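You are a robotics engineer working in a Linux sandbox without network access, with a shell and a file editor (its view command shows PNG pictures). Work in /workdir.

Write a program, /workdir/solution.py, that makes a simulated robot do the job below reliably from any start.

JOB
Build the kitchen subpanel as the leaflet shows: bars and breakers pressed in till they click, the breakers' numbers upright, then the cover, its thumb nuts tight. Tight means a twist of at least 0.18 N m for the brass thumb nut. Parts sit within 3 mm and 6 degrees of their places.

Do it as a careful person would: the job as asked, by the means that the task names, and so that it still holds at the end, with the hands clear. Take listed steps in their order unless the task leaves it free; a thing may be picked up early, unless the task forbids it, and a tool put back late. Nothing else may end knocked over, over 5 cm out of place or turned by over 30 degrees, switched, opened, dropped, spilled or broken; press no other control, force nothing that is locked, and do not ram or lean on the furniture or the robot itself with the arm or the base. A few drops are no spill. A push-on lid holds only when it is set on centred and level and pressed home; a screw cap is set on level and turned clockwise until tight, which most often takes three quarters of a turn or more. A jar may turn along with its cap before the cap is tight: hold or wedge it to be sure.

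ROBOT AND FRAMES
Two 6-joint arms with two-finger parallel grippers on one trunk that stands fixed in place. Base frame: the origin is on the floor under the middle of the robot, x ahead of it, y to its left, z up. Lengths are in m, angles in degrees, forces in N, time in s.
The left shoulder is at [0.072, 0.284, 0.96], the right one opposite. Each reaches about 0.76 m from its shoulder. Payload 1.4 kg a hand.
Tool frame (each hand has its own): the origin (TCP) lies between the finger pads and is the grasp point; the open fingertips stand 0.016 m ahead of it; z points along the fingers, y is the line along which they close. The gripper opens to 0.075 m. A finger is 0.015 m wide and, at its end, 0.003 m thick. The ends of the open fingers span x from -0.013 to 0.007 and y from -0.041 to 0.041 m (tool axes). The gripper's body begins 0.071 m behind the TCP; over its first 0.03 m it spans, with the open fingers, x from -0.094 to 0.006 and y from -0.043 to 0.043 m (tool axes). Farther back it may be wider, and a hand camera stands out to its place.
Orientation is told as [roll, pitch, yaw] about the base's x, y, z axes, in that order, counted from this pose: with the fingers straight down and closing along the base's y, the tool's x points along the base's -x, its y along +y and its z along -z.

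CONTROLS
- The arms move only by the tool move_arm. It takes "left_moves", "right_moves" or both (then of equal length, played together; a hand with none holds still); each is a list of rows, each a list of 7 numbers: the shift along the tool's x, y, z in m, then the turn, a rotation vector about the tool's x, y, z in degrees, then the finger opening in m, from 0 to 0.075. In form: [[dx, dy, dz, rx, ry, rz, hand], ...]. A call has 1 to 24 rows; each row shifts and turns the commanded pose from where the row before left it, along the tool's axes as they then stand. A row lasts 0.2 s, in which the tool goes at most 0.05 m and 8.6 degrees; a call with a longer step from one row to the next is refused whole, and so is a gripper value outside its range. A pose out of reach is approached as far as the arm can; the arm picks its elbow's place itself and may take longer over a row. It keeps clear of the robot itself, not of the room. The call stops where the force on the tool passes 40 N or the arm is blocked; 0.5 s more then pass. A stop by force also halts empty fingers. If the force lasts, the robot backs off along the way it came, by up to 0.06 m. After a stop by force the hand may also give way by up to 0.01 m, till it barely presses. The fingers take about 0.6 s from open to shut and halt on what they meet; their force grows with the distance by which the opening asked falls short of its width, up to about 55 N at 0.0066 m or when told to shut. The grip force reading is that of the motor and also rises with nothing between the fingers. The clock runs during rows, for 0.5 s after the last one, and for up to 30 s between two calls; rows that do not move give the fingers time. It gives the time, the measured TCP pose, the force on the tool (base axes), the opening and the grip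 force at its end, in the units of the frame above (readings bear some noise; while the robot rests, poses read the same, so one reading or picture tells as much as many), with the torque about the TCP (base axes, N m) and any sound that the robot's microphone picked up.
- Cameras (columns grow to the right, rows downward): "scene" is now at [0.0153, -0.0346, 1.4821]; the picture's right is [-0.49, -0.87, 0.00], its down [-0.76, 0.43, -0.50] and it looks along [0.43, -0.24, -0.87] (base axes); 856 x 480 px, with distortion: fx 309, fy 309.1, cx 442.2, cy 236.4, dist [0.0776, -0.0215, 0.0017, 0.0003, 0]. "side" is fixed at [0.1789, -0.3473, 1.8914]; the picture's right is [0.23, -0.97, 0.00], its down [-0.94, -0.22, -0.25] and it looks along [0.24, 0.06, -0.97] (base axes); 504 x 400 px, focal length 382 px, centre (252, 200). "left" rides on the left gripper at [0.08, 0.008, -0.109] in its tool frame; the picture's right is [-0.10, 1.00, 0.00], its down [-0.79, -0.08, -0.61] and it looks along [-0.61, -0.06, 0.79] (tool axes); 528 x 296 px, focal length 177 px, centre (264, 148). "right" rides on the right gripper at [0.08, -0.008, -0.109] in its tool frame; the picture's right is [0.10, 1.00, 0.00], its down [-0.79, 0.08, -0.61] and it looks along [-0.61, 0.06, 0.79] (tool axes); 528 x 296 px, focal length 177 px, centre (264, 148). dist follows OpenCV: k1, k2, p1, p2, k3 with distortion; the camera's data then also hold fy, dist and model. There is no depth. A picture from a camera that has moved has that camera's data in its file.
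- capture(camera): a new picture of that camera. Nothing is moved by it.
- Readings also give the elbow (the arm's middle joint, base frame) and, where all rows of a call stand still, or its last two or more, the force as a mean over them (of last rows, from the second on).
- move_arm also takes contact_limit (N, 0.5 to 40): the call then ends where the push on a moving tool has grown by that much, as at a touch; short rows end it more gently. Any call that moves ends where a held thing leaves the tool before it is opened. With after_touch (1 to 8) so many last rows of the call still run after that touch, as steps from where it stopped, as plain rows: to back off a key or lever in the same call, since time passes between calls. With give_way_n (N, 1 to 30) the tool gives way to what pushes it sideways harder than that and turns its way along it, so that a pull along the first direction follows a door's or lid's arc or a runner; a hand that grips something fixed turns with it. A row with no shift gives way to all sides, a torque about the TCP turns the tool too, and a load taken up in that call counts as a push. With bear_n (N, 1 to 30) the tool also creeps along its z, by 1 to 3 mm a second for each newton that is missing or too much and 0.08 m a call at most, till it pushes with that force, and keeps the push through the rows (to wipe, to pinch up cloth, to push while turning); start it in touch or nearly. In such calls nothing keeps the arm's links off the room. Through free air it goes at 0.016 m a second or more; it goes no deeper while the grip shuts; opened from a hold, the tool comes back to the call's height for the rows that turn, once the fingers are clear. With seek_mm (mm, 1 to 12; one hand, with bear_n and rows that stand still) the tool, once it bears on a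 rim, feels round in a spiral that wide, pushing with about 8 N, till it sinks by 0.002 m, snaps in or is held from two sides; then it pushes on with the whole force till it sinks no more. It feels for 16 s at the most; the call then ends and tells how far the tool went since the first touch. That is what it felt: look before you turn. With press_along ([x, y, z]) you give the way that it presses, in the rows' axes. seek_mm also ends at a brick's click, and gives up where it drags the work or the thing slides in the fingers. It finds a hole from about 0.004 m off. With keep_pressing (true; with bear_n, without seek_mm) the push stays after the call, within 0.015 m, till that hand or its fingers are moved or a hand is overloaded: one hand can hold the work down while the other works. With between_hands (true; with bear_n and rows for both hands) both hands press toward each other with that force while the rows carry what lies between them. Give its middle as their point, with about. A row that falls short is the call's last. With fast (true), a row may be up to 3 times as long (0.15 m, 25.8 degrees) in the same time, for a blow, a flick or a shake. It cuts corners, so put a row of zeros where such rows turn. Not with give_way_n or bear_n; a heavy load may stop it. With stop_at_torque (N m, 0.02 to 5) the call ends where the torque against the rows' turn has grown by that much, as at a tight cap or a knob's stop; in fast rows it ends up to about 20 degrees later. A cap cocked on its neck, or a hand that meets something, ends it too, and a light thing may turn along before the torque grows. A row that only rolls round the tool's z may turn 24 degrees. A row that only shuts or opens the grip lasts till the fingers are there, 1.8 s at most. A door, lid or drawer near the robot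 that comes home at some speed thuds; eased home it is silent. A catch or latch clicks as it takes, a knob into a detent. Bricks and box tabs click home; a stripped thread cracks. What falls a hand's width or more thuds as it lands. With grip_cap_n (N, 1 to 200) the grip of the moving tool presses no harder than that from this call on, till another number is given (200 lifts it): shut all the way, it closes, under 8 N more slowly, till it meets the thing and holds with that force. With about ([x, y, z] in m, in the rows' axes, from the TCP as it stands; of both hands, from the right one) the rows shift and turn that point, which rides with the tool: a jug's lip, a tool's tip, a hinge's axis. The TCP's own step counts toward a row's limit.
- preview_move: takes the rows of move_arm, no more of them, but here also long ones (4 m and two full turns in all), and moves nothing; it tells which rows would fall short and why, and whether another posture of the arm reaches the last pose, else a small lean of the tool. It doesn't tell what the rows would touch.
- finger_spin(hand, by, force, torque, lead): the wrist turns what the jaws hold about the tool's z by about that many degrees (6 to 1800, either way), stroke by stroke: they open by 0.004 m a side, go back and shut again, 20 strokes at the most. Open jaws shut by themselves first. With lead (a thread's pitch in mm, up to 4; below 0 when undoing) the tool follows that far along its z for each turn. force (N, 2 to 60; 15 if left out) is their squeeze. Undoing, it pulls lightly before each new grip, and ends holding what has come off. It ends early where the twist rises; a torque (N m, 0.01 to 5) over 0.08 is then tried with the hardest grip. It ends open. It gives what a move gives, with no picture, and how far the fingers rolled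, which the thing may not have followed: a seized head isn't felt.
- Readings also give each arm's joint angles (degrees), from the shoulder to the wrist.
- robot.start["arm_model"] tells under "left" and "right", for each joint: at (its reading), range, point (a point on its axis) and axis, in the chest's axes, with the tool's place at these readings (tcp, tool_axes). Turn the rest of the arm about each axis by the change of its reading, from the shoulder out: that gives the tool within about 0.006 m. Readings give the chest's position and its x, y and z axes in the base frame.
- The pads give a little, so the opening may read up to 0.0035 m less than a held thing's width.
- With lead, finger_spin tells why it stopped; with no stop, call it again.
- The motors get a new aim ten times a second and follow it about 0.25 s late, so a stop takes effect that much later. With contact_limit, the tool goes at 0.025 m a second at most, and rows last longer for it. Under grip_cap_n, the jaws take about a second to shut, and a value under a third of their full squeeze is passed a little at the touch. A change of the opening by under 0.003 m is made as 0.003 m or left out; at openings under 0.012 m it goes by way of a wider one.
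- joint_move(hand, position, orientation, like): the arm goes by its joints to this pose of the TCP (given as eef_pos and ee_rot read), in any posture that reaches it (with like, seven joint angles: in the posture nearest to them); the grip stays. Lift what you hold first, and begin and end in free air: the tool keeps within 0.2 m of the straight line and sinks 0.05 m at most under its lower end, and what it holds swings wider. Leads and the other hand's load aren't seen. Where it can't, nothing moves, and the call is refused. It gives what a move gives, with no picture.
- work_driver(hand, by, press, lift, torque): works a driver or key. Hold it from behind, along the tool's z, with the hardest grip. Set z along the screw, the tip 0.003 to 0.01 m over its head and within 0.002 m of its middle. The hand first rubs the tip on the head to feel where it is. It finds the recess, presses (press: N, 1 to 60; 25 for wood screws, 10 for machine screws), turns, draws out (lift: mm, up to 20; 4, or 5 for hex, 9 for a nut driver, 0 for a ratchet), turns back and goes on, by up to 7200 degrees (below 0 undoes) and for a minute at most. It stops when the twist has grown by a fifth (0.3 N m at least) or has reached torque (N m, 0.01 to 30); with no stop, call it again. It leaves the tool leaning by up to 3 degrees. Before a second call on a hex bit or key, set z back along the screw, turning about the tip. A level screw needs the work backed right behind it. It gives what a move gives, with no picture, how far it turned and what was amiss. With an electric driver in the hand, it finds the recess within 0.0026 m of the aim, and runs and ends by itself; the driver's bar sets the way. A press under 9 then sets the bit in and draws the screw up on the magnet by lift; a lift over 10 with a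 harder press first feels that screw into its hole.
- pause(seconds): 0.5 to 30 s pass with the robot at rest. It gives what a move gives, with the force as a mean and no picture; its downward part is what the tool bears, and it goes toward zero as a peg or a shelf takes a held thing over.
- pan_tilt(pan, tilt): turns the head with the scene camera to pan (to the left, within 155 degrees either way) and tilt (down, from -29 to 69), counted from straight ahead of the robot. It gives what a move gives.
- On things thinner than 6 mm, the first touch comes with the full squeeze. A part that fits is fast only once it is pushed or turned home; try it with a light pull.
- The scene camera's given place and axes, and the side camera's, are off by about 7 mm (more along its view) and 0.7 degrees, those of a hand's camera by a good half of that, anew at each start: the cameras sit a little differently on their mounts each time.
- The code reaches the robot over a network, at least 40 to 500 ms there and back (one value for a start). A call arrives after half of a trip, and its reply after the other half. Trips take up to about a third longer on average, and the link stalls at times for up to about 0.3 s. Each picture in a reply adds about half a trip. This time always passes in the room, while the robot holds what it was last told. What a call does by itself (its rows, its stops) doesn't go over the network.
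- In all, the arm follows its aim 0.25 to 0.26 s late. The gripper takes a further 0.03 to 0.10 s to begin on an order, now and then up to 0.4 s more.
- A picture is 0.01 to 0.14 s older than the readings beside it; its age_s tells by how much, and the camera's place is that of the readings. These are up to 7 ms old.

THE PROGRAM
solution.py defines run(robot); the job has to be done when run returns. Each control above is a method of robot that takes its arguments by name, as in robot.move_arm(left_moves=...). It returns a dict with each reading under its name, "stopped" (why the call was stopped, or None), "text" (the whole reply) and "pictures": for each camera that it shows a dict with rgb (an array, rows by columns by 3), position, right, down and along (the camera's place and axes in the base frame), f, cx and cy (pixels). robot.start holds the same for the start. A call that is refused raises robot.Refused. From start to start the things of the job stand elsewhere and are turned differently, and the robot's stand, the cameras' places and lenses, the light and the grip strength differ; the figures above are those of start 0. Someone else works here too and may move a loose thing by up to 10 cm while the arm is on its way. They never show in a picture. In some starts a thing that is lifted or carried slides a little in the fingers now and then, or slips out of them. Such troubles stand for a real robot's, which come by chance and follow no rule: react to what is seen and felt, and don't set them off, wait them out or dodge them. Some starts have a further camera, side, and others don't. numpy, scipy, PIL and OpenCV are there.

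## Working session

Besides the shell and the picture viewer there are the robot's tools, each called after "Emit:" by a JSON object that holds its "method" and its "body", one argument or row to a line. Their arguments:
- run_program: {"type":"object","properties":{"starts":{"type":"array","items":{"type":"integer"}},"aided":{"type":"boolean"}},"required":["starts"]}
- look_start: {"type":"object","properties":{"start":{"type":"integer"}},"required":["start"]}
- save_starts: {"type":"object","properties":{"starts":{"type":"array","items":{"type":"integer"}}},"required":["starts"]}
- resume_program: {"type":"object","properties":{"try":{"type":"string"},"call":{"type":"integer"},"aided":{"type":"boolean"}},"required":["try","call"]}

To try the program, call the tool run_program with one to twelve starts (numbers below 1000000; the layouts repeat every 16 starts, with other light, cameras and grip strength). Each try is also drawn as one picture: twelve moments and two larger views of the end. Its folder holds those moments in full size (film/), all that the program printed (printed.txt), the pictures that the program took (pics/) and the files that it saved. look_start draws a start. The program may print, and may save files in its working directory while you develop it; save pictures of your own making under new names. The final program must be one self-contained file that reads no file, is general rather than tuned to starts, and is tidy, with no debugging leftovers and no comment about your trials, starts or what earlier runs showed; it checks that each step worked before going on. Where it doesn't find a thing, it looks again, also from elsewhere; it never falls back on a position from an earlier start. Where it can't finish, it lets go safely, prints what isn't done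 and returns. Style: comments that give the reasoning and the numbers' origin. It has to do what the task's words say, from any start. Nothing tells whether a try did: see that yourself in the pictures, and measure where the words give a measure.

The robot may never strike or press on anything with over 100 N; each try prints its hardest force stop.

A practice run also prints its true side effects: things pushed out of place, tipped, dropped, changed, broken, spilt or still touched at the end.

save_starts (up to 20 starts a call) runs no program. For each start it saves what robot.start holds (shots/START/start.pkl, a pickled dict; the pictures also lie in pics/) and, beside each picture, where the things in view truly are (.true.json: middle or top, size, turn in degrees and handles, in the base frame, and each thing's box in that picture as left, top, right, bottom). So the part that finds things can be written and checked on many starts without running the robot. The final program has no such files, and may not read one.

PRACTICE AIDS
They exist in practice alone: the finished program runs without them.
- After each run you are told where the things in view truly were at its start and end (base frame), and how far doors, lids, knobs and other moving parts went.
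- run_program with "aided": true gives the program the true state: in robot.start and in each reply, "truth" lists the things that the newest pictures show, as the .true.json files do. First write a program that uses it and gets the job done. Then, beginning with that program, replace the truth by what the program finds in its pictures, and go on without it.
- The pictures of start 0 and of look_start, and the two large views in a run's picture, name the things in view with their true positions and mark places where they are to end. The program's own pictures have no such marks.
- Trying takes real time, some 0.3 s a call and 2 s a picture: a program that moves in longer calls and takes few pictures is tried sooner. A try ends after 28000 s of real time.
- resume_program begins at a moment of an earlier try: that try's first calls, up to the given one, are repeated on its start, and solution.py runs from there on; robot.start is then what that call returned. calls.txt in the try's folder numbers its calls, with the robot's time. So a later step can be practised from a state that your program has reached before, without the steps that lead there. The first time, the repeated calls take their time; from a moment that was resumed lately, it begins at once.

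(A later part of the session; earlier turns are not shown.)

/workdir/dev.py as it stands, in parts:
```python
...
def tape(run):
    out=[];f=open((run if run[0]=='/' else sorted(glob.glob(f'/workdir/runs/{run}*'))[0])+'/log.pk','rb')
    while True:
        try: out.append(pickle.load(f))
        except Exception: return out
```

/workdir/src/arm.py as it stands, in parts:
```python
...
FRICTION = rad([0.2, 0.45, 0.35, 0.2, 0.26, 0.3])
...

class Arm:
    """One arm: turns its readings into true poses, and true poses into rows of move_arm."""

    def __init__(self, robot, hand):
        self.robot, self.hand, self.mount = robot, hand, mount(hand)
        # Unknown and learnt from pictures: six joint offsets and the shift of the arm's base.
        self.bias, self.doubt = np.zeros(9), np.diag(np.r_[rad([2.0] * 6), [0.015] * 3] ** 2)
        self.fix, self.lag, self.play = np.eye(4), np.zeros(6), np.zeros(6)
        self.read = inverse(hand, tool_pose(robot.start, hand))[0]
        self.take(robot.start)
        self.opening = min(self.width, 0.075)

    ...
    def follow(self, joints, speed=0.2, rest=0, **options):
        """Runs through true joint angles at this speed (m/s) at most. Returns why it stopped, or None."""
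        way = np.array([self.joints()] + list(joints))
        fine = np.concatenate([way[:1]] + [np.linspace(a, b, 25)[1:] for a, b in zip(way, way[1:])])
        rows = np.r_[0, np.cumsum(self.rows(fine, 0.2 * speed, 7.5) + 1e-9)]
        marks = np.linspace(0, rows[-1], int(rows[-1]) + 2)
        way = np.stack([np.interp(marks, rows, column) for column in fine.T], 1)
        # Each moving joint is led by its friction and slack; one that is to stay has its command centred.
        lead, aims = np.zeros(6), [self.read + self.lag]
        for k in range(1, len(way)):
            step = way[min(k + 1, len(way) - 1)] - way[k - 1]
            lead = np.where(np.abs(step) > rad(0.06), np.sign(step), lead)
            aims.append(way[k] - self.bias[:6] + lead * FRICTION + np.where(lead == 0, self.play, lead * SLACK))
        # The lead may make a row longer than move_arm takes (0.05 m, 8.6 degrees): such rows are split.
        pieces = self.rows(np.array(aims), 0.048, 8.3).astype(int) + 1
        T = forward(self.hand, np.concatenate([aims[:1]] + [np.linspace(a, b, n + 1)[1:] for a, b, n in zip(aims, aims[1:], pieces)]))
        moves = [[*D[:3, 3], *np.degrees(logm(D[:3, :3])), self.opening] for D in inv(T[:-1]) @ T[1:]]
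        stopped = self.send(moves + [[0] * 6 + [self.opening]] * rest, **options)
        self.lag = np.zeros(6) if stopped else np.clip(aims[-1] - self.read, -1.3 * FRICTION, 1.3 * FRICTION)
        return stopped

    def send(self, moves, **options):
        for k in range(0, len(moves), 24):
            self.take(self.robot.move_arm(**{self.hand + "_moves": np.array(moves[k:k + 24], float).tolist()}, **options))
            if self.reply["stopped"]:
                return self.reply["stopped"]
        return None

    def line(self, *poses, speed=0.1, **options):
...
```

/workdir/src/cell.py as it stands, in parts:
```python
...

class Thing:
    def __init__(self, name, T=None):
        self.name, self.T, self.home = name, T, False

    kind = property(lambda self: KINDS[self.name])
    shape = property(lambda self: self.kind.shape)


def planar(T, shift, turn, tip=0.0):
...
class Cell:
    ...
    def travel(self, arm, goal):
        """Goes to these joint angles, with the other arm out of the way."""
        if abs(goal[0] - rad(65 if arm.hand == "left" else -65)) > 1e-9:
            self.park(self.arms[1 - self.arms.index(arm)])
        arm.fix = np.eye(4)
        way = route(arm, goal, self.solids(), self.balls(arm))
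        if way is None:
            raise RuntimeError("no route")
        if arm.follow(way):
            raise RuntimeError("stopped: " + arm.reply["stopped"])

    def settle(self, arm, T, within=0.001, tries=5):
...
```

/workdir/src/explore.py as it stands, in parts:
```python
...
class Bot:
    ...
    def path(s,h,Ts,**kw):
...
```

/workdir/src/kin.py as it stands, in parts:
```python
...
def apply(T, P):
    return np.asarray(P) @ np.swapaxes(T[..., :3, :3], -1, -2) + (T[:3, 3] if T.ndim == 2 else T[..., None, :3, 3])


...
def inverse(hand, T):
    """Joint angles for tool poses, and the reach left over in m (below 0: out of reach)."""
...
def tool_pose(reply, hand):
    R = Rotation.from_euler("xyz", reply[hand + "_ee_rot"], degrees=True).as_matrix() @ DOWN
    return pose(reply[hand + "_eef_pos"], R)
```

```bash
cd /workdir; cat src/search.py src/plan.py src/lab.py src/tap.py; cat solution.py; cat tplan.py; cat dev.py
```

```text
from cell import *

BENCH_TOP = [block("bench", (1000 * BENCH_FRONT, 215), (-660, 600), (-1, 0))]


def head_picture(cell, pan):
    for arm in cell.arms:
        cell.park(arm)
    cell.robot.pan_tilt(pan=float(pan), tilt=52)
    cam = Camera(cell.robot.capture(camera="scene")["pictures"]["scene"])
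    for arm in cell.arms:
        joints = chain(arm.hand, arm.joints())
        links = np.concatenate([np.linspace(a[:3, 3], b[:3, 3], 5) for a, b in zip(joints, joints[1:])])
        cover_up(cam.hidden, cam, [([block("body", 60, 60, 60)], pose(p)) for p in links])
    return cam


def find_box(cell):
    """Finds the box by its copper and its edges. Its pose as the head camera gives it anchors all that follows."""
    look, rng = Look(BOX, "copper"), np.random.default_rng(0)
    for pan in (-5, -30, 20, -15, 10):
        cam = head_picture(cell, pan)
        P = cam.on_plane(np.stack(np.meshgrid(np.arange(cam.w), np.arange(cam.h)), -1), BENCH)
        cam.free = (1 - cam.hidden) * (np.abs(P[..., 0] - 0.58) < 0.33) * (np.abs(P[..., 1]) < 0.75)
        # Wherever the robot stands, the strip 0.4 to 0.64 m ahead of it is mostly bare bench.
        weigh_colours(cam, bench_colour(cam.image[(np.abs(P[..., 0] - 0.52) < 0.12) & (np.abs(P[..., 1]) < 0.9)]))
        seeds = look.seeds([cam], [np.eye(4)], 12000, rng)
        seeds = seeds[seeds[:, 0, 0] > 0.85]
        if len(seeds):
            rough = look.climb([cam], seeds, rng)[0][0]
            root = diagonal(np.zeros((6, 0)), np.diag([0.008, 0.008, 0.004, 0.003, 0.003, 0.04]))
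            fit = max((Fit(cam, [(BOX, pose(shift) @ rough)], [0], [0], root, BENCH)
                       for shift in ((0, 0, 0), (0, 0.012, 0), (0, -0.012, 0), (-0.008, 0, 0))), key=lambda f: f.share[0])
            if fit.share[0] > 0.45:
                T = fit.things[0][1]
                cell.box = pose((*T[:2, 3], BENCH), rot(2, logm(T[:3, :3])[2]))
                cam.T = cell.box @ inv(T) @ cam.T
                return cam
    return None


def head_view(cell, turn):
    """A picture from the head, turned by so many degrees from the box, with the camera's pose corrected by the box."""
    cam = head_picture(cell, np.degrees(np.arctan2(cell.box[1, 3], cell.box[0, 3])) + turn)
    shapes, things = cell.scene()
    Fit(cam, shapes, [k for k, t in enumerate(things) if t is None or t.home], [], loose(0.005, 0.5), BENCH)
    return cam


def hand_view(cell, arm, target, eye):
    """A picture from a hand; target and eye are in the box's frame."""
    joints = cell.viewpoint(arm, apply(cell.box, target), apply(cell.box, eye))
    if joints is None:
        return []
    cell.travel(arm, joints)
    cam = arm.picture()
    cell.locate(arm, cam)
    return [cam]


def claim(cell, cam, *without):
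    """Frees those pixels of a picture for the search that show bench top, or parts other than those known."""
    if not hasattr(cam, "odds"):
        cam.bench = cover_up(np.zeros_like(cam.hidden), cam, [(BENCH_TOP, cell.box)]) * (1 - cam.hidden)
        cam.bench *= 1 - cover_up(np.zeros_like(cam.hidden), cam, [(FURNISHINGS + [block("steel", 103, 153, (0, RIM))], cell.box)])
    known = [([(lo - 0.002, hi + 0.002) for lo, hi, *_ in t.kind.blocks], t.T) for t in cell.things if t.T is not None and t not in without and t is not cell.held]
    cam.free = cam.bench * (1 - cover_up(np.zeros_like(cam.hidden), cam, known))
    if not hasattr(cam, "odds"):
        weigh_colours(cam, bench_colour(cam.image[cam.free > 0]))


def detect(cell, cams, thing, near=None, within=0.15):
    """The best-supported resting pose for a thing among the unclaimed pixels, or None."""
    look, rng = look_of(thing.name), np.random.default_rng(0)
    for cam in cams:
        claim(cell, cam, thing)
    seeds = look.seeds(cams, thing.kind.rests, 3000, rng)
    if near is not None:
        seeds = seeds[np.linalg.norm(apply(seeds, look.middle[None])[:, 0] - near, axis=1) < within]
    # No thing stands inside another: its core, 8 mm in from each face, has to be clear of them all.
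    core = look.middle + np.maximum(thing.kind.size / 2 - 0.008, 0) * (np.indices((3, 3, 3)).reshape(3, -1).T - 1)
    seeds = seeds[clearance(apply(seeds, core), np.zeros(len(core)), cell.solids(thing)[1:]) > 0]
    if not len(seeds):
        return None
    poses, scores, agreements = look.climb(cams, seeds, rng)
    thing.dev = scores, agreements
    return poses[0] if agreements[0] > 0.2 else None
from search import *


def lookout(T):
    """Where the tool waits, and its camera looks, before it goes to the grasp T."""
    return up(back(T, 0.03), 0.025)


def crowding(gap):
    """A cost for little room: none from 5 mm on, and no go under 1 mm, the arm's usual error."""
    return np.where(gap > 0.001, 3 * np.maximum(1 - gap / 0.005, 0) ** 2, np.inf)


def free_spots(cell, thing, count=16):
    """Places on the bench, well apart, with room to put the thing down and a hand near enough."""
    grid = np.stack(np.meshgrid(np.arange(BENCH_FRONT + 0.045, 0.1, 0.012), np.arange(-0.7, 0.7, 0.012), 0.012), -1).reshape(-1, 3)
    P = apply(cell.box, grid)
    flat = [([(lo - (0.0, 0.0, 0.0), hi) for lo, hi in [(np.min([b[0] for b in blocks], 0), np.max([b[1] for b in blocks], 0))]], T)
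            for blocks, T in cell.solids(thing)[1:]]
    room = clearance(P[:, None], np.zeros(1), flat, 0.12) - np.hypot(*np.sort(thing.kind.size)[1:]) / 2
    reach = np.min([np.linalg.norm(P[:, :2] - base[:2], axis=1) for base in BASE.values()], 0)
    score = np.where((room > 0.004) & (reach < 0.56), np.minimum(room, 0.06) - 0.02 * np.abs(grid[:, 1]), -np.inf)
    spots = []
    while len(spots) < count and np.isfinite(score.max()):
        k = score.argmax()
        spots.append((*P[k, :2], BENCH, room[k]))
        score[np.linalg.norm(P - P[k], axis=1) < 0.075] = -np.inf
    return np.array(spots).reshape(-1, 4)


def plan(cell, thing, goals, fees, without=()):
    """The cheapest way to bring a thing to one of the goal poses, with stops on the bench to take it anew.

    Returns the cost and the steps, each (arm, grasp number, pose to take it at, pose to leave it at)."""
    kind, solids = thing.kind, cell.solids(thing, *without)
    spots, yaws = free_spots(cell, thing), pose((0, 0, 0), rot(2, rad(np.arange(0, 360, 30))))
    stops = (pose(spots[:, :3])[:, None, None] @ yaws[:, None] @ kind.rests).reshape(-1, 4, 4)
    tolls = (0.5 * np.maximum(1 - spots[:, 3] / 0.02, 0)[:, None, None] + np.zeros((len(yaws), 1)) + kind.fees).ravel()
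    starts = thing.T @ kind.turns
    poses, first, last = np.concatenate([starts, stops, goals]), len(starts), len(starts) + len(stops)
    usable = np.concatenate([np.ones((first, len(kind.tools)), bool),
                             np.tile([kind.above_bench(T, kind.tools, kind.widths) for T in kind.rests], (len(spots) * len(yaws), 1)),
                             np.tile(kind.final, (len(goals), 1))])
    cost, (p, g) = np.full((2,) + usable.shape, np.inf, np.float32), np.nonzero(usable)
    for a, arm in enumerate(cell.arms):
        tools = poses[p] @ kind.tools[g]
        cost[a, p, g] = strain(*arm.solve(tools)) + kind.risks[g] / 2 + 0.3 * (1 + tools[:, 2, 2])

    def check(p):
        """Adds what takes long to work out, and so is worked out only for poses that a plan wants."""
        g = np.nonzero(np.isfinite(cost[:, p]).any(0))[0]
        if len(g):
            tools, openings = poses[p] @ kind.tools[g], np.minimum(kind.widths[g] + 0.008, 0.075)
            gap = np.minimum(hand_gap(tools, openings, solids[1:]), hand_gap(lookout(tools), openings, solids) - 0.004)
            gap = np.minimum(gap, hand_gap(tools, openings, solids[:1]) + 0.002)
            for a, arm in enumerate(cell.arms):
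                links = clearance(link_balls(arm, arm.solve(tools)[0]), np.full(5, 0.04), solids)
                cost[a, p, g] += crowding(np.minimum(gap, links)) + 0.2 * strain(*arm.solve(lookout(tools)))

    checked = set()
    while True:
        # What it costs from each pose on, by going back from the goals; each pick costs 1.5.
        togo = [np.r_[np.full(last, np.inf), fees].astype(np.float32)]
        for _ in range(4):
            held = (cost + togo[-1][:, None]).min(1, keepdims=True)
            togo.append(np.r_[((cost + held).min((0, 2)) + 1.5)[:last] + np.r_[np.zeros(first), tolls], fees].astype(np.float32))
        p, steps = togo[-1][:first].argmin(), []
        total, wanted = togo[-1][p], {p}
        if not np.isfinite(total):
            return total, None
        while p < last:
            ahead = cost + togo[-2 - len(steps)][:, None]
            a, g = np.unravel_index((cost[:, p] + ahead.min(1)).argmin(), cost[:, p].shape)
            order = np.argsort(ahead[a, :, g])[:6]
            steps.append((cell.arms[a], g, poses[p], poses[order[0]]))
            p = order[0]
            wanted |= {p} if p in checked else set(order)
        if wanted <= checked:
            return total, steps
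        for p in (wanted | set(range(first)) | set(range(last, len(poses)))) - checked:
            check(p)
            checked.add(p)


def seat(x, y, z):
    return pose(np.array([x, y, z]) / 1000)


def blade(k):
    return seat(0, (4.5 - k) * PITCH, TRAY_FLOOR)


# The leaflet's steps 2 to 8: each part and its seat in the box's frame. Blades count from the left.
LEAFLET = ([("ground bar", seat(*POCKETS[0][:2], POCKET_FLOOR))] + [("neutral bar", seat(x, y, POCKET_FLOOR)) for x, y, _ in POCKETS[1:]]
           + [("green breaker", blade(3.5))] + [("red breaker", blade(k)) for k in (0, 5, 6)]
           + [("blue breaker", blade(k)) for k in (1, 7, 9)] + [("white breaker", blade(k)) for k in (2, 8)]
           + [("cover", seat(0, 0, RIM))] + [("thumb nut", seat(x, y, RIM + 2)) for x, y in STUDS])


def goals_for(name, S):
    """The poses in which a part may be let go over its seat S, and a fee for each."""
    kind = KINDS[name]
    if "bar" in name:
        # Beyond the upright hand's reach a bar goes in tilted on its near edge; under 31 degrees it falls onto its foot.
        tilts, edge = np.arange(0, 25, 4), pose((-0.007, 0, 0))
        poses = S @ edge @ pose((0, 0, 0), rot(1, -rad(tilts))) @ inv(edge)
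        return (poses[:, None] @ kind.turns).reshape(-1, 4, 4), np.repeat((tilts / 12) ** 2, 2)
    return up(S, 0.014 if "breaker" in name else 0.002) @ kind.turns, np.zeros(len(kind.turns))
"""Development helpers for experiments."""
from plan import *
from tap import Tap
np.set_printoptions(precision=1,suppress=True,linewidth=170)
def boot(robot,arms=(0,1)):
    cv2.setNumThreads(1)
    robot=Tap(robot);C=Cell(robot)
    for a in C.arms: C.park(a)
    robot.pan_tilt(pan=-5,tilt=52);r=robot.capture(camera='scene');c=Camera(r['pictures']['scene']);C.truth=r['truth']
    T0=c.T.copy();best=None
    im=c.image;m=(im[...,0]>1.5*im[...,1])&(im[...,1]>1.35*im[...,2])&(im[...,0]>70)
    P=c.on_plane(np.argwhere(m)[:,::-1],.75);cy=[t for t in C.truth if 'cover' in t['name']][0]['centre'][1];P=P[(np.abs(P[:,0]-.56)<.14)&(np.abs(P[:,1]-cy+.3)<.2)]
    for dx,dy in((0,0),(-.015,0),(0,.025),(0,-.025)):
        c.T=T0.copy();f=Fit(c,[(BOX,pose((np.median(P[:,0])+dx,np.median(P[:,1])+dy,.73)))],[0],[0],np.diag([1e-6]*6+[.012,.012,.002,1e-3,1e-3,.06]),.73)
        if best is None or f.share[0]>best.share[0]: best=f
    B=best.things[0][1];C.box=pose((*B[:2,3],.73),rot(2,logm(B[:3,:3])[2]));robot.note(call='box',T=C.box)
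    for k in arms: C.calibrate(C.arms[k])
    return C
def six(T): return np.r_[T[:3,3]*1e3,np.degrees(logm(T[:3,:3]))]
def tool(bite,approach,closing,depth=.008):
    z=np.array(approach,float);z/=np.linalg.norm(z);y=np.array(closing,float);R=np.c_[np.cross(y,z),y,z]
    return pose(np.array(bite)-R@(-.002,0,depth),R)
def show(C,cam,fit,name):
    import dev
    cv2.imwrite(name+'.png',dev.draw(cam,getattr(fit,'edges',None),2,(60,0,468,230),dev.good(fit) if fit is not None and fit.count else None))
def say(a,tag,ref):
    r=a.reply;h=a.hand
    extra={k:v for k,v in r.items() if not any(w in k for w in('left','right','chest','head','text','pictures','truth')) and v is not None and k!='t'}
    print(tag,six(inv(ref)@a.tool()@ref_in(a)) ,'F',a.force,'w %.1f g %.0f'%(a.width*1e3,r[h+'_gripper_force']),extra or '')
def ref_in(a): return getattr(a,'ref',np.eye(4))
def pick(C,a,t,G,width,shift=.008,turn=6):
    a.grip(min(.075,width+.016))
    C.travel(a,a.solve(back(t.T@G,.05))[0]);c=a.picture();C.locate(a,c);f=C.refit(a,c,t,shift,turn);show(C,c,f,'p%d'%C.robot.n)
    a.line(back(t.T@G,.02));C.settle(a,back(t.T@G,.02),.0015);c=a.picture();C.locate(a,c);f2=C.refit(a,c,t,.002,2);show(C,c,f2,'p%d'%C.robot.n)
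    a.line(t.T@G,speed=.05);C.settle(a,t.T@G,.0012)
    e=six(inv(t.T@G)@a.tool());a.grip(0);C.held,C.grasp=t,inv(t.T)@a.tool()
    a.line(up(a.tool(),.03));c=a.picture();g=C.grasp;f=C.refit_held(a,c);show(C,c,f,'p%d'%C.robot.n)
    print('pick',t.name,'refit',f2.x[6:9]*1e3,'err',e,'w %.1f'%(a.width*1e3),'held',six(inv(G)@C.grasp),'%.2f'%f.share.max())
def hover(C,a,S,h,n=3,within=.0008):
    for i in range(n):
        C.settle(a,up(S,h)@C.grasp,within);c=a.picture();f=C.refit_held(a,c);f2=C.locate(a,c);show(C,c,f2,'p%d'%C.robot.n)
        e=six(inv(up(S,h))@a.tool()@inv(C.grasp));print('hover',e,'held %.2f'%f.share.max(),None if f2 is None else (f2.x[:3]*1e3,f2.count))
        if np.abs(e[:2]).max()<within*1e3: break
    a.ref=inv(C.grasp)
def extra(r):
    return [l for l in r['text'].split('\n') if not l.startswith(('left','right','chest','head','t:','stops so'))]
def say(a,tag,ref):
    r=a.reply;h=a.hand
    print(tag,'t%.0f'%r['t'],fmt(six(inv(ref)@a.tool()@ref_in(a))),'F',fmt(a.force),'w %.1f g %.0f'%(a.width*1e3,r[h+'_gripper_force']),extra(r) or '',flush=True)
def fmt(v,n=1): return '['+' '.join('%.*f'%(n,x) for x in np.ravel(v))+']'
def save(C,name):
    import pickle
    r=C.robot;C.robot=None
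    for a in C.arms: a.robot=None
    pickle.dump(C,open(name+'.cell','wb'));print('saved',name,'call',r.n)
    C.robot=r
    for a in C.arms: a.robot=r
def restore(robot,run,name):
    import pickle
    cv2.setNumThreads(1)
    C=pickle.load(open('/workdir/runs/%s/%s.cell'%(run,name),'rb'));C.robot=Tap(robot)
    for a in C.arms: a.robot=C.robot
    return C
def along(a,v): return list(a.tool()[:3,:3].T@np.array(v,float))
"""Development only: records calls and pictures."""
import pickle,zlib,time
import numpy as np
class Tap:
    def __init__(s,r):
        s.r=r;s.start=r.start;s.Refused=r.Refused;s.last=r.start;s.f=open('log.pk','wb');s.tag='';s.n=0;s.t0=time.time()
    def note(s,**kw):
        pickle.dump(dict(kw,n=s.n),s.f);s.f.flush()
    def __getattr__(s,name):
        def call(**kw):
            r=getattr(s.r,name)(**kw);s.n+=1
            if name=='capture':
                s.note(call=name,cam=kw['camera'],tag=s.tag,pic=r['pictures'][kw['camera']],truth=r.get('truth'),last=s.slim)
            else:
                s.slim={k:v for k,v in r.items() if k not in('pictures','truth')};s.last=r
                s.note(call=name,tag=s.tag,kw=kw,r=s.slim)
            return r
        return call
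import sys,os,pickle
os.environ['OPENBLAS_NUM_THREADS']='1'
sys.path[:0]=['/workdir/src','/workdir']
from lab import *
def run(robot):
    cv2.setNumThreads(1)
    robot=Tap(robot);C=Cell(robot)
    cams=[find_box(C)]
    cams+=[head_view(C,-18)]
    l,r=C.arms
    cams+=C.calibrate(l)
    cams+=hand_view(C,l,(.14,.05,0),(.12,.08,.27))+hand_view(C,l,(-.17,0,0),(-.2,.05,.24))
    cams+=C.calibrate(r)
    cams+=hand_view(C,r,(.14,-.1,0),(.12,-.14,.27))+hand_view(C,r,(.08,-.33,0),(.03,-.33,.26))+hand_view(C,r,(-.12,-.42,0),(-.14,-.4,.26))+hand_view(C,r,(-.16,-.2,0),(-.18,-.22,.24))
    for c in cams:
        for k in('image','odds','free'): c.__dict__.pop(k,None)
    C.cams=cams;C.truth=[e for e in __import__('dev').tape(os.getcwd()) if e['call']=='capture']
    C.truth=[e['truth'] for e in C.truth]
    save(C,'survey');print(len(cams),C.box[:2,3],np.degrees(logm(C.box[:3,:3])[2]))
import sys,time,os;os.environ['OPENBLAS_NUM_THREADS']='1';sys.path[:0]=['/workdir/src']
import dev,pickle
from lab import *
def restof(k,T): return 'USSEEX'[int(np.argmax(k.rests[:,2,:3]@T[2,:3]))]
def desc(t,steps):
    k=t.kind;o=restof(k,t.T)
    for a,g,A,B in steps:
        lean=lambda T:np.degrees(np.arccos(-(T@k.tools[g])[2,2]))
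        o+='-%s%s%.0f/%.0f-%s'%(a.hand[0],'xyz'[np.abs(k.tools[g][:3,1]).argmax()],lean(A),lean(B),restof(k,B))
    return o
if __name__=='__main__':
 for s in map(int,sys.argv[1:]):
    C=pickle.load(open(f'data/{s}.det','rb'));t0=time.time();out=[];n=0
    for a in C.arms: a.bias[:]=0;a.fix=np.eye(4)
    for name,S in LEAFLET:
        S=C.box@S;G,fees=goals_for(name,S)
        cand=[t for t in C.things if t.name==name and not t.home and t.T is not None]
        if not cand: continue
        res=[plan(C,t,G,fees) for t in cand];i=int(np.argmin([r[0] for r in res]));t=cand[i];c,steps=res[i]
        if steps is None:
            m=apply(inv(C.box)@t.T,t.kind.middle);far=min(np.linalg.norm(t.T[:2,3]-b[:2]) for b in BASE.values())
            free=plan(C,t,G,fees,[u for u in C.things if not u.home])[0]
            out.append('NONE %s %s at %s r%.2f free %.1f'%(name,restof(t.kind,t.T),fmt(m[:2]*1e3,0),far,free))
        else:
            n+=len(steps)
            if c-1.5*len(steps)>3.5 or len(steps)>3: out.append('%s %.1f %s'%(name,c,desc(t,steps)))
        t.T,t.home=S,True
    print(s,'%.0fs'%(time.time()-t0),n,out,flush=True)
import sys,pickle,time
sys.path.insert(0,'/workdir/src')
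from parts import *
from mont import mont
np.set_printoptions(precision=4,suppress=True,linewidth=170)
def load(run): return pickle.load(open(f'/workdir/runs/{run}/log.pkl','rb'))
def camof(e,grow=7):
    c=Camera(e['pic']);h=e['cam']
    if h in('left','right'):
        hide_gripper(c,mount(h),e['last'][h+'_gripper_width']);c.hidden=cv2.dilate(c.hidden,np.ones((grow,grow)))
    return c
def draw(c,e,s=2,crop=None,miss=None,g=.65,label=''):
    l,t,r,b=crop or (0,0,c.w,c.h)
    im=cv2.resize(c.rgb[t:b,l:r,::-1],None,fx=s,fy=s,interpolation=cv2.INTER_CUBIC);im=(255*(im/255.)**g).astype('uint8')
    for i,u in enumerate(e.uv if e is not None else []):
        col=(0,255,0) if miss is None or miss[i] else (255,0,255)
        cv2.circle(im,tuple(((u-(l,t)+.5)*s*8-4).round().astype(int)),6,col,-1,cv2.LINE_AA,3)
    cv2.putText(im,label,(5,im.shape[0]-8),0,.6,(0,255,255),2)
    return im
def good(f): return (np.abs(f.miss)<1)&(f.weight>.15)
def refine(make,G,views,fixed=(),rounds=4,step=.003,prior=2.,reach=2.5,others=None):
    """views: list of [cam,T] ; make(G)->blocks ; adjusts params and camera poses"""
    keys=[k for k in G if k not in fixed];G=dict(G)
    for it in range(rounds):
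        B=make(G);S=Shape(B,step);d=[]
        for k in keys:
            B2=make({**G,k:G[k]+.01});d.append((np.array([b[0] for b in B2])-S.lo,np.array([b[1] for b in B2])-S.hi))
        H=np.eye(len(keys))/prior**2;g=np.zeros(len(keys));sh=[]
        for c,T in views:
            f=Fit(c,[(S,T)],[0],[],np.diag([.002]*3+[.01]*3),T[2,3]-.2 if others else .73,wide=False)
            if f.count<30: continue
            e=Edges(c,[(S,T)],[0],T[2,3]-.2 if others else .73);J=e.slopes([0]);off,cl=e.peaks(reach if it<rounds-2 else 1.5)
            u=(e.P-S.lo[e.owner])/(S.hi-S.lo)[e.owner]
            Jp=np.stack([((a[e.owner]*(1-u)+b[e.owner]*u)*J[:,6:9]).sum(1)/.01 for a,b in d],1)
            w=cl/(1+(off/(1.5 if it<rounds-2 else .7))**2);Jc=J[:,:6]
            M=np.linalg.inv(Jc.T@(Jc*w[:,None])+np.eye(6)*1e2);X=Jp.T@(Jc*w[:,None])
            H+=Jp.T@(Jp*w[:,None])-X@M@X.T;g+=Jp.T@(w*off)-X@M@(Jc.T@(w*off));sh.append(f.share[0])
        dx=np.linalg.solve(H,g)
        for k,v in zip(keys,dx): G[k]=round(G[k]+float(v),2)
    print(np.mean(sh),G);print({k:round(float(s),2) for k,s in zip(keys,np.sqrt(np.diag(np.linalg.inv(H)))) if s>.15})
    return G
import glob
def runof(start,k=-1): return sorted(glob.glob(f'/workdir/runs/*_start{start}'))[k]
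def tape(run):
    out=[];f=open((run if run[0]=='/' else sorted(glob.glob(f'/workdir/runs/{run}*'))[0])+'/log.pk','rb')
    while True:
        try: out.append(pickle.load(f))
        except Exception: return out
```

```bash
cd /workdir; ls runs | tail -30; ls start0/pics v | head -80; ls runs/014_start0 2>/dev/null
```

```text
002_start15
003_start15
004_start0
005_start0
005_start15
006_start15
007_start15
008_start0
009_start8
009_start9
010_start0
010_start1
010_start10
010_start11
010_start12
010_start2
010_start3
010_start4
010_start5
010_start6
010_start7
010_start9
011_start0
012_start0
013_start0
014_start13
014_start14
start0/pics:
000_left.json
000_left.png
000_right.json
000_right.png
000_scene.json
000_scene.png
000_side.json
000_side.png

v:
a.png
b.png
blue.png
red.png
side0.png
side1.png
side2.png
side3.png
```

View /workdir/start0/pics/000_scene.png

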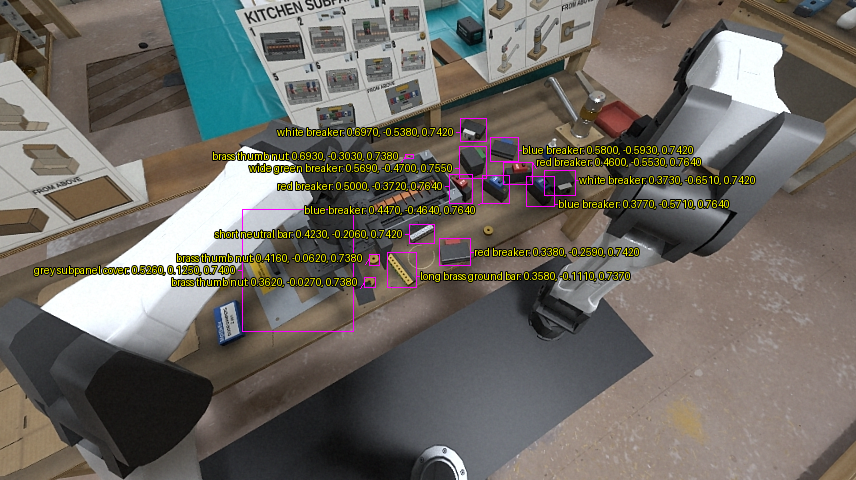

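```bash
cd /workdir; cat tdet.py; cat mont.py; cat runs/013_start0/printed.txt | tail -30; python - <<'E'
import sys;sys.path[:0]=['/workdir/src','/workdir']
import dev
for r in ('011_start0','012_start0','013_start0'):
    T=dev.tape(r)
    print(r,len(T),set(str(e['r'].get('stopped')) for e in T if 'r' in e))
print(T[-1]['r']['text'] if 'r' in T[-1] else T[-2]['r']['text'])
E
```

```text
import sys,time,os;os.environ['OPENBLAS_NUM_THREADS']='1';sys.path[:0]=['/workdir/src']
import dev,pickle
from lab import *
cv2.setNumThreads(1)
STOCK=['cover','green breaker']+['red breaker']*3+['blue breaker']*3+['white breaker']*2+['ground bar']+['neutral bar']*2+['thumb nut']*4
def restof(t): return int(np.argmax(t.kind.rests[:,2,:3]@t.T[2,:3]))
for s in map(int,sys.argv[1:]):
    C=pickle.load(open(f'data/{s}.cell','rb'));t0=time.time()
    for c in C.cams: c.image=c.rgb.astype(np.float32)
    C.things=[Thing(n) for n in STOCK]
    for t in C.things: t.T=detect(C,C.cams,t)
    tr=[u for u in C.truth];rows=[]
    for t in C.things:
        if t.T is None: rows.append((t,None,None));continue
        m=apply(t.T,t.kind.middle);c=[u for u in tr if t.name in u['name']]
        u=min(c,key=lambda u:np.hypot(*(m-u['centre'])[:2]));rows.append((t,u,m-u['centre']))
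    off=np.median([r[2] for r in rows if r[1]],0);off[2]=0;out=[]
    for t,u,d in rows:
        if u is None: out.append(t.name+' MISSING');continue
        d=(d-off)*1e3;ax=t.T[:3,0 if 'breaker' in t.name else 1];dy=(np.degrees(np.arctan2(ax[1],ax[0]))-u['yaw']+45)%90-45
        bad=np.hypot(*d[:2])>8 or abs(d[2])>2.5 or (abs(dy)>8 and 'nut' not in t.name) or t.dev[1][0]<.35
        if bad: out.append('%s r%d d%s y%.0f ag %.2f'%(t.name,restof(t),fmt(d,0),dy,t.dev[1][0]))
    print(s,'%.1fs'%(time.time()-t0),'minag %.2f'%min(t.dev[1][0] for t in C.things if t.T is not None),out,flush=True)
    for c in C.cams:
        for k in('image','odds','free','bench'): c.__dict__.pop(k,None)
    pickle.dump(C,open(f'data/{s}.det','wb'))
import sys,pickle,cv2,numpy as np
# mont.py run out scale cols prefix...
def mont(ims,cols):
    h=max(i.shape[0] for i in ims);w=max(i.shape[1] for i in ims)
    W=np.zeros((h*((len(ims)+cols-1)//cols),w*cols,3),np.uint8)
    for k,i in enumerate(ims): W[k//cols*h:k//cols*h+i.shape[0],k%cols*w:k%cols*w+i.shape[1]]=i
    return W
if __name__=='__main__':
    L=pickle.load(open(sys.argv[1]+'/log.pkl','rb'));s=float(sys.argv[3]);ims=[]
    for k,e in enumerate(L):
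        if any(e['tag'].startswith(p) or p==str(k) for p in sys.argv[5:]):
            im=cv2.resize(e['pic']['rgb'][...,::-1],None,fx=s,fy=s,interpolation=cv2.INTER_CUBIC)
            cv2.putText(im,'%d %s'%(k,e['tag']),(5,im.shape[0]-8),0,.6,(0,255,255),2);ims.append(im)
    cv2.imwrite(sys.argv[2],mont(ims,int(sys.argv[4])))
saved boot call 12
pick blue breaker refit [-0.0779 -0.838   0.    ] err [-0.0882  0.9653  0.1514 -0.1741 -0.091  -0.1564] w 23.8 held [ 0.5216  0.4307  1.8611 -0.0768  0.9015 -0.1977] 0.72
hover [-3.0423 -1.7603 -7.2387 -0.4313  1.8946 -0.0543] held 0.50 None
hover [-2.5684 -0.6368 -1.2847 -0.2466 -0.4134  0.2003] held 0.53 None
hover [ 0.4884 -0.084   0.138  -0.2162 -0.1983 -0.0455] held 0.53 None
saved hover call 43
down t61 [1.7 -0.1 1.7 0.2 -0.2 -0.1] F [-4.7 0.0 0.1] w 23.8 g 55 
5 t63 [2.1 -0.2 1.2 0.2 -0.4 -0.1] F [1.1 0.1 4.6] w 23.8 g 55 
15 t66 [2.2 -0.3 0.3 0.2 -0.7 -0.1] F [1.8 0.5 11.8] w 23.8 g 55 
30 t68 [1.9 -0.5 -1.7 0.2 -1.2 -0.1] F [-2.9 -0.1 21.1] w 23.8 g 55 ['heard: snap']
seen t68 [1.9 -0.5 -1.7 0.2 -1.2 -0.1] F [-2.9 -0.1 21.1] w 23.8 g 55 ['heard: snap']
[ 1.2775 -0.2885 -1.7821  0.3261 -0.6962 -0.0798]
pull t70 [2.0 -0.5 -1.6 0.2 -1.2 -0.2] F [-7.1 -0.2 22.0] w 23.8 g 55 
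pull t71 [2.0 -0.4 -1.4 0.2 -1.2 -0.1] F [-7.2 -0.1 20.5] w 23.8 g 55 
pull t72 [2.1 -0.6 -1.3 0.2 -1.2 -0.1] F [-8.3 -0.1 17.8] w 23.8 g 55 
pull t74 [2.2 -0.6 -1.2 0.2 -1.2 -0.1] F [-11.2 -0.5 16.2] w 23.8 g 55 
pull t75 [2.3 -1.0 -0.8 0.1 -1.2 -0.1] F [-6.7 -0.2 14.8] w 23.8 g 55 
011_start0 60 {'None'}Traceback (most recent call last):
  File "<stdin>", line 4, in <module>
  File "/workdir/dev.py", line 45, in tape
    out=[];f=open((run if run[0]=='/' else sorted(glob.glob(f'/workdir/runs/{run}*'))[0])+'/log.pk','rb')
             ~~~~^^^^^^^^^^^^^^^^^^^^^^^^^^^^^^^^^^^^^^^^^^^^^^^^^^^^^^^^^^^^^^^^^^^^^^^^^^^^^^^^^^^^^^^^
FileNotFoundError: [Errno 2] No such file or directory: '/workdir/runs/012_start0/log.pk'
```

```bash
cd /workdir; python - <<'E'
import re
s=open('src/cell.py').read()
s=s.replace('''class Thing:
    def __init__(self, name, T=None):
        self.name, self.T, self.home = name, T, False
''','''class Setback(Exception):
    """A step did not go as meant; what is held has to be put down, and the bench looked at anew."""


class Thing:
    """A part: its pose T (None: not known), whether a close look bore that out, and whether it is fitted."""

    def __init__(self, name, T=None):
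        self.name, self.T, self.sure, self.home = name, T, False, False
''')
s=s.replace('''            raise RuntimeError("no route")
        if arm.follow(way):
            raise RuntimeError("stopped: " + arm.reply["stopped"])
''','''            raise Setback("no clear way for the arm")
        arm.follow(way)
''')
s=s.replace('''    shape = property(lambda self: self.kind.shape)
''','''    shape = property(lambda self: self.kind.shape)
    middle = property(lambda self: apply(self.T, self.kind.middle))
''')
s=s.replace('''class Setback(Exception):
    """A step did not go as meant; what is held has to be put down, and the bench looked at anew."""


''','')
open('src/cell.py','w').write(s)
s=open('src/arm.py').read()
s=s.replace('''class Arm:
''','''class Setback(Exception):
    """A step did not go as meant; what is held has to be put down, and the bench looked at anew."""


class Arm:
''')
s=s.replace('''        """Runs through true joint angles at this speed (m/s) at most. Returns why it stopped, or None."""''','''        """Runs through true joint angles at this speed (m/s) at most."""''')
s=s.replace('''        stopped = self.send(moves + [[0] * 6 + [self.opening]] * rest, **options)
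        self.lag = np.zeros(6) if stopped else np.clip(aims[-1] - self.read, -1.3 * FRICTION, 1.3 * FRICTION)
        return stopped
''','''        self.send(moves + [[0] * 6 + [self.opening]] * rest, **options)
        self.aim = aims[-1]
''')
s=s.replace('''            if self.reply["stopped"]:
                return self.reply["stopped"]
        return None
''','''            if self.reply["stopped"]:
                self.aim = self.read
                raise Setback("the arm stopped: " + self.reply["stopped"])
''')
s=s.replace("lead, aims = np.zeros(6), [self.read + self.lag]","lead, aims = np.zeros(6), [self.aim]")
s=s.replace('''        self.fix, self.lag, self.play = np.eye(4), np.zeros(6), np.zeros(6)
        self.read = inverse(hand, tool_pose(robot.start, hand))[0]
''','''        self.fix, self.play = np.eye(4), np.zeros(6)
        self.read = self.aim = inverse(hand, tool_pose(robot.start, hand))[0]
''')
open('src/arm.py','w').write(s)
E
grep -n "lag" src/*.py
```

```text
(no output)
```

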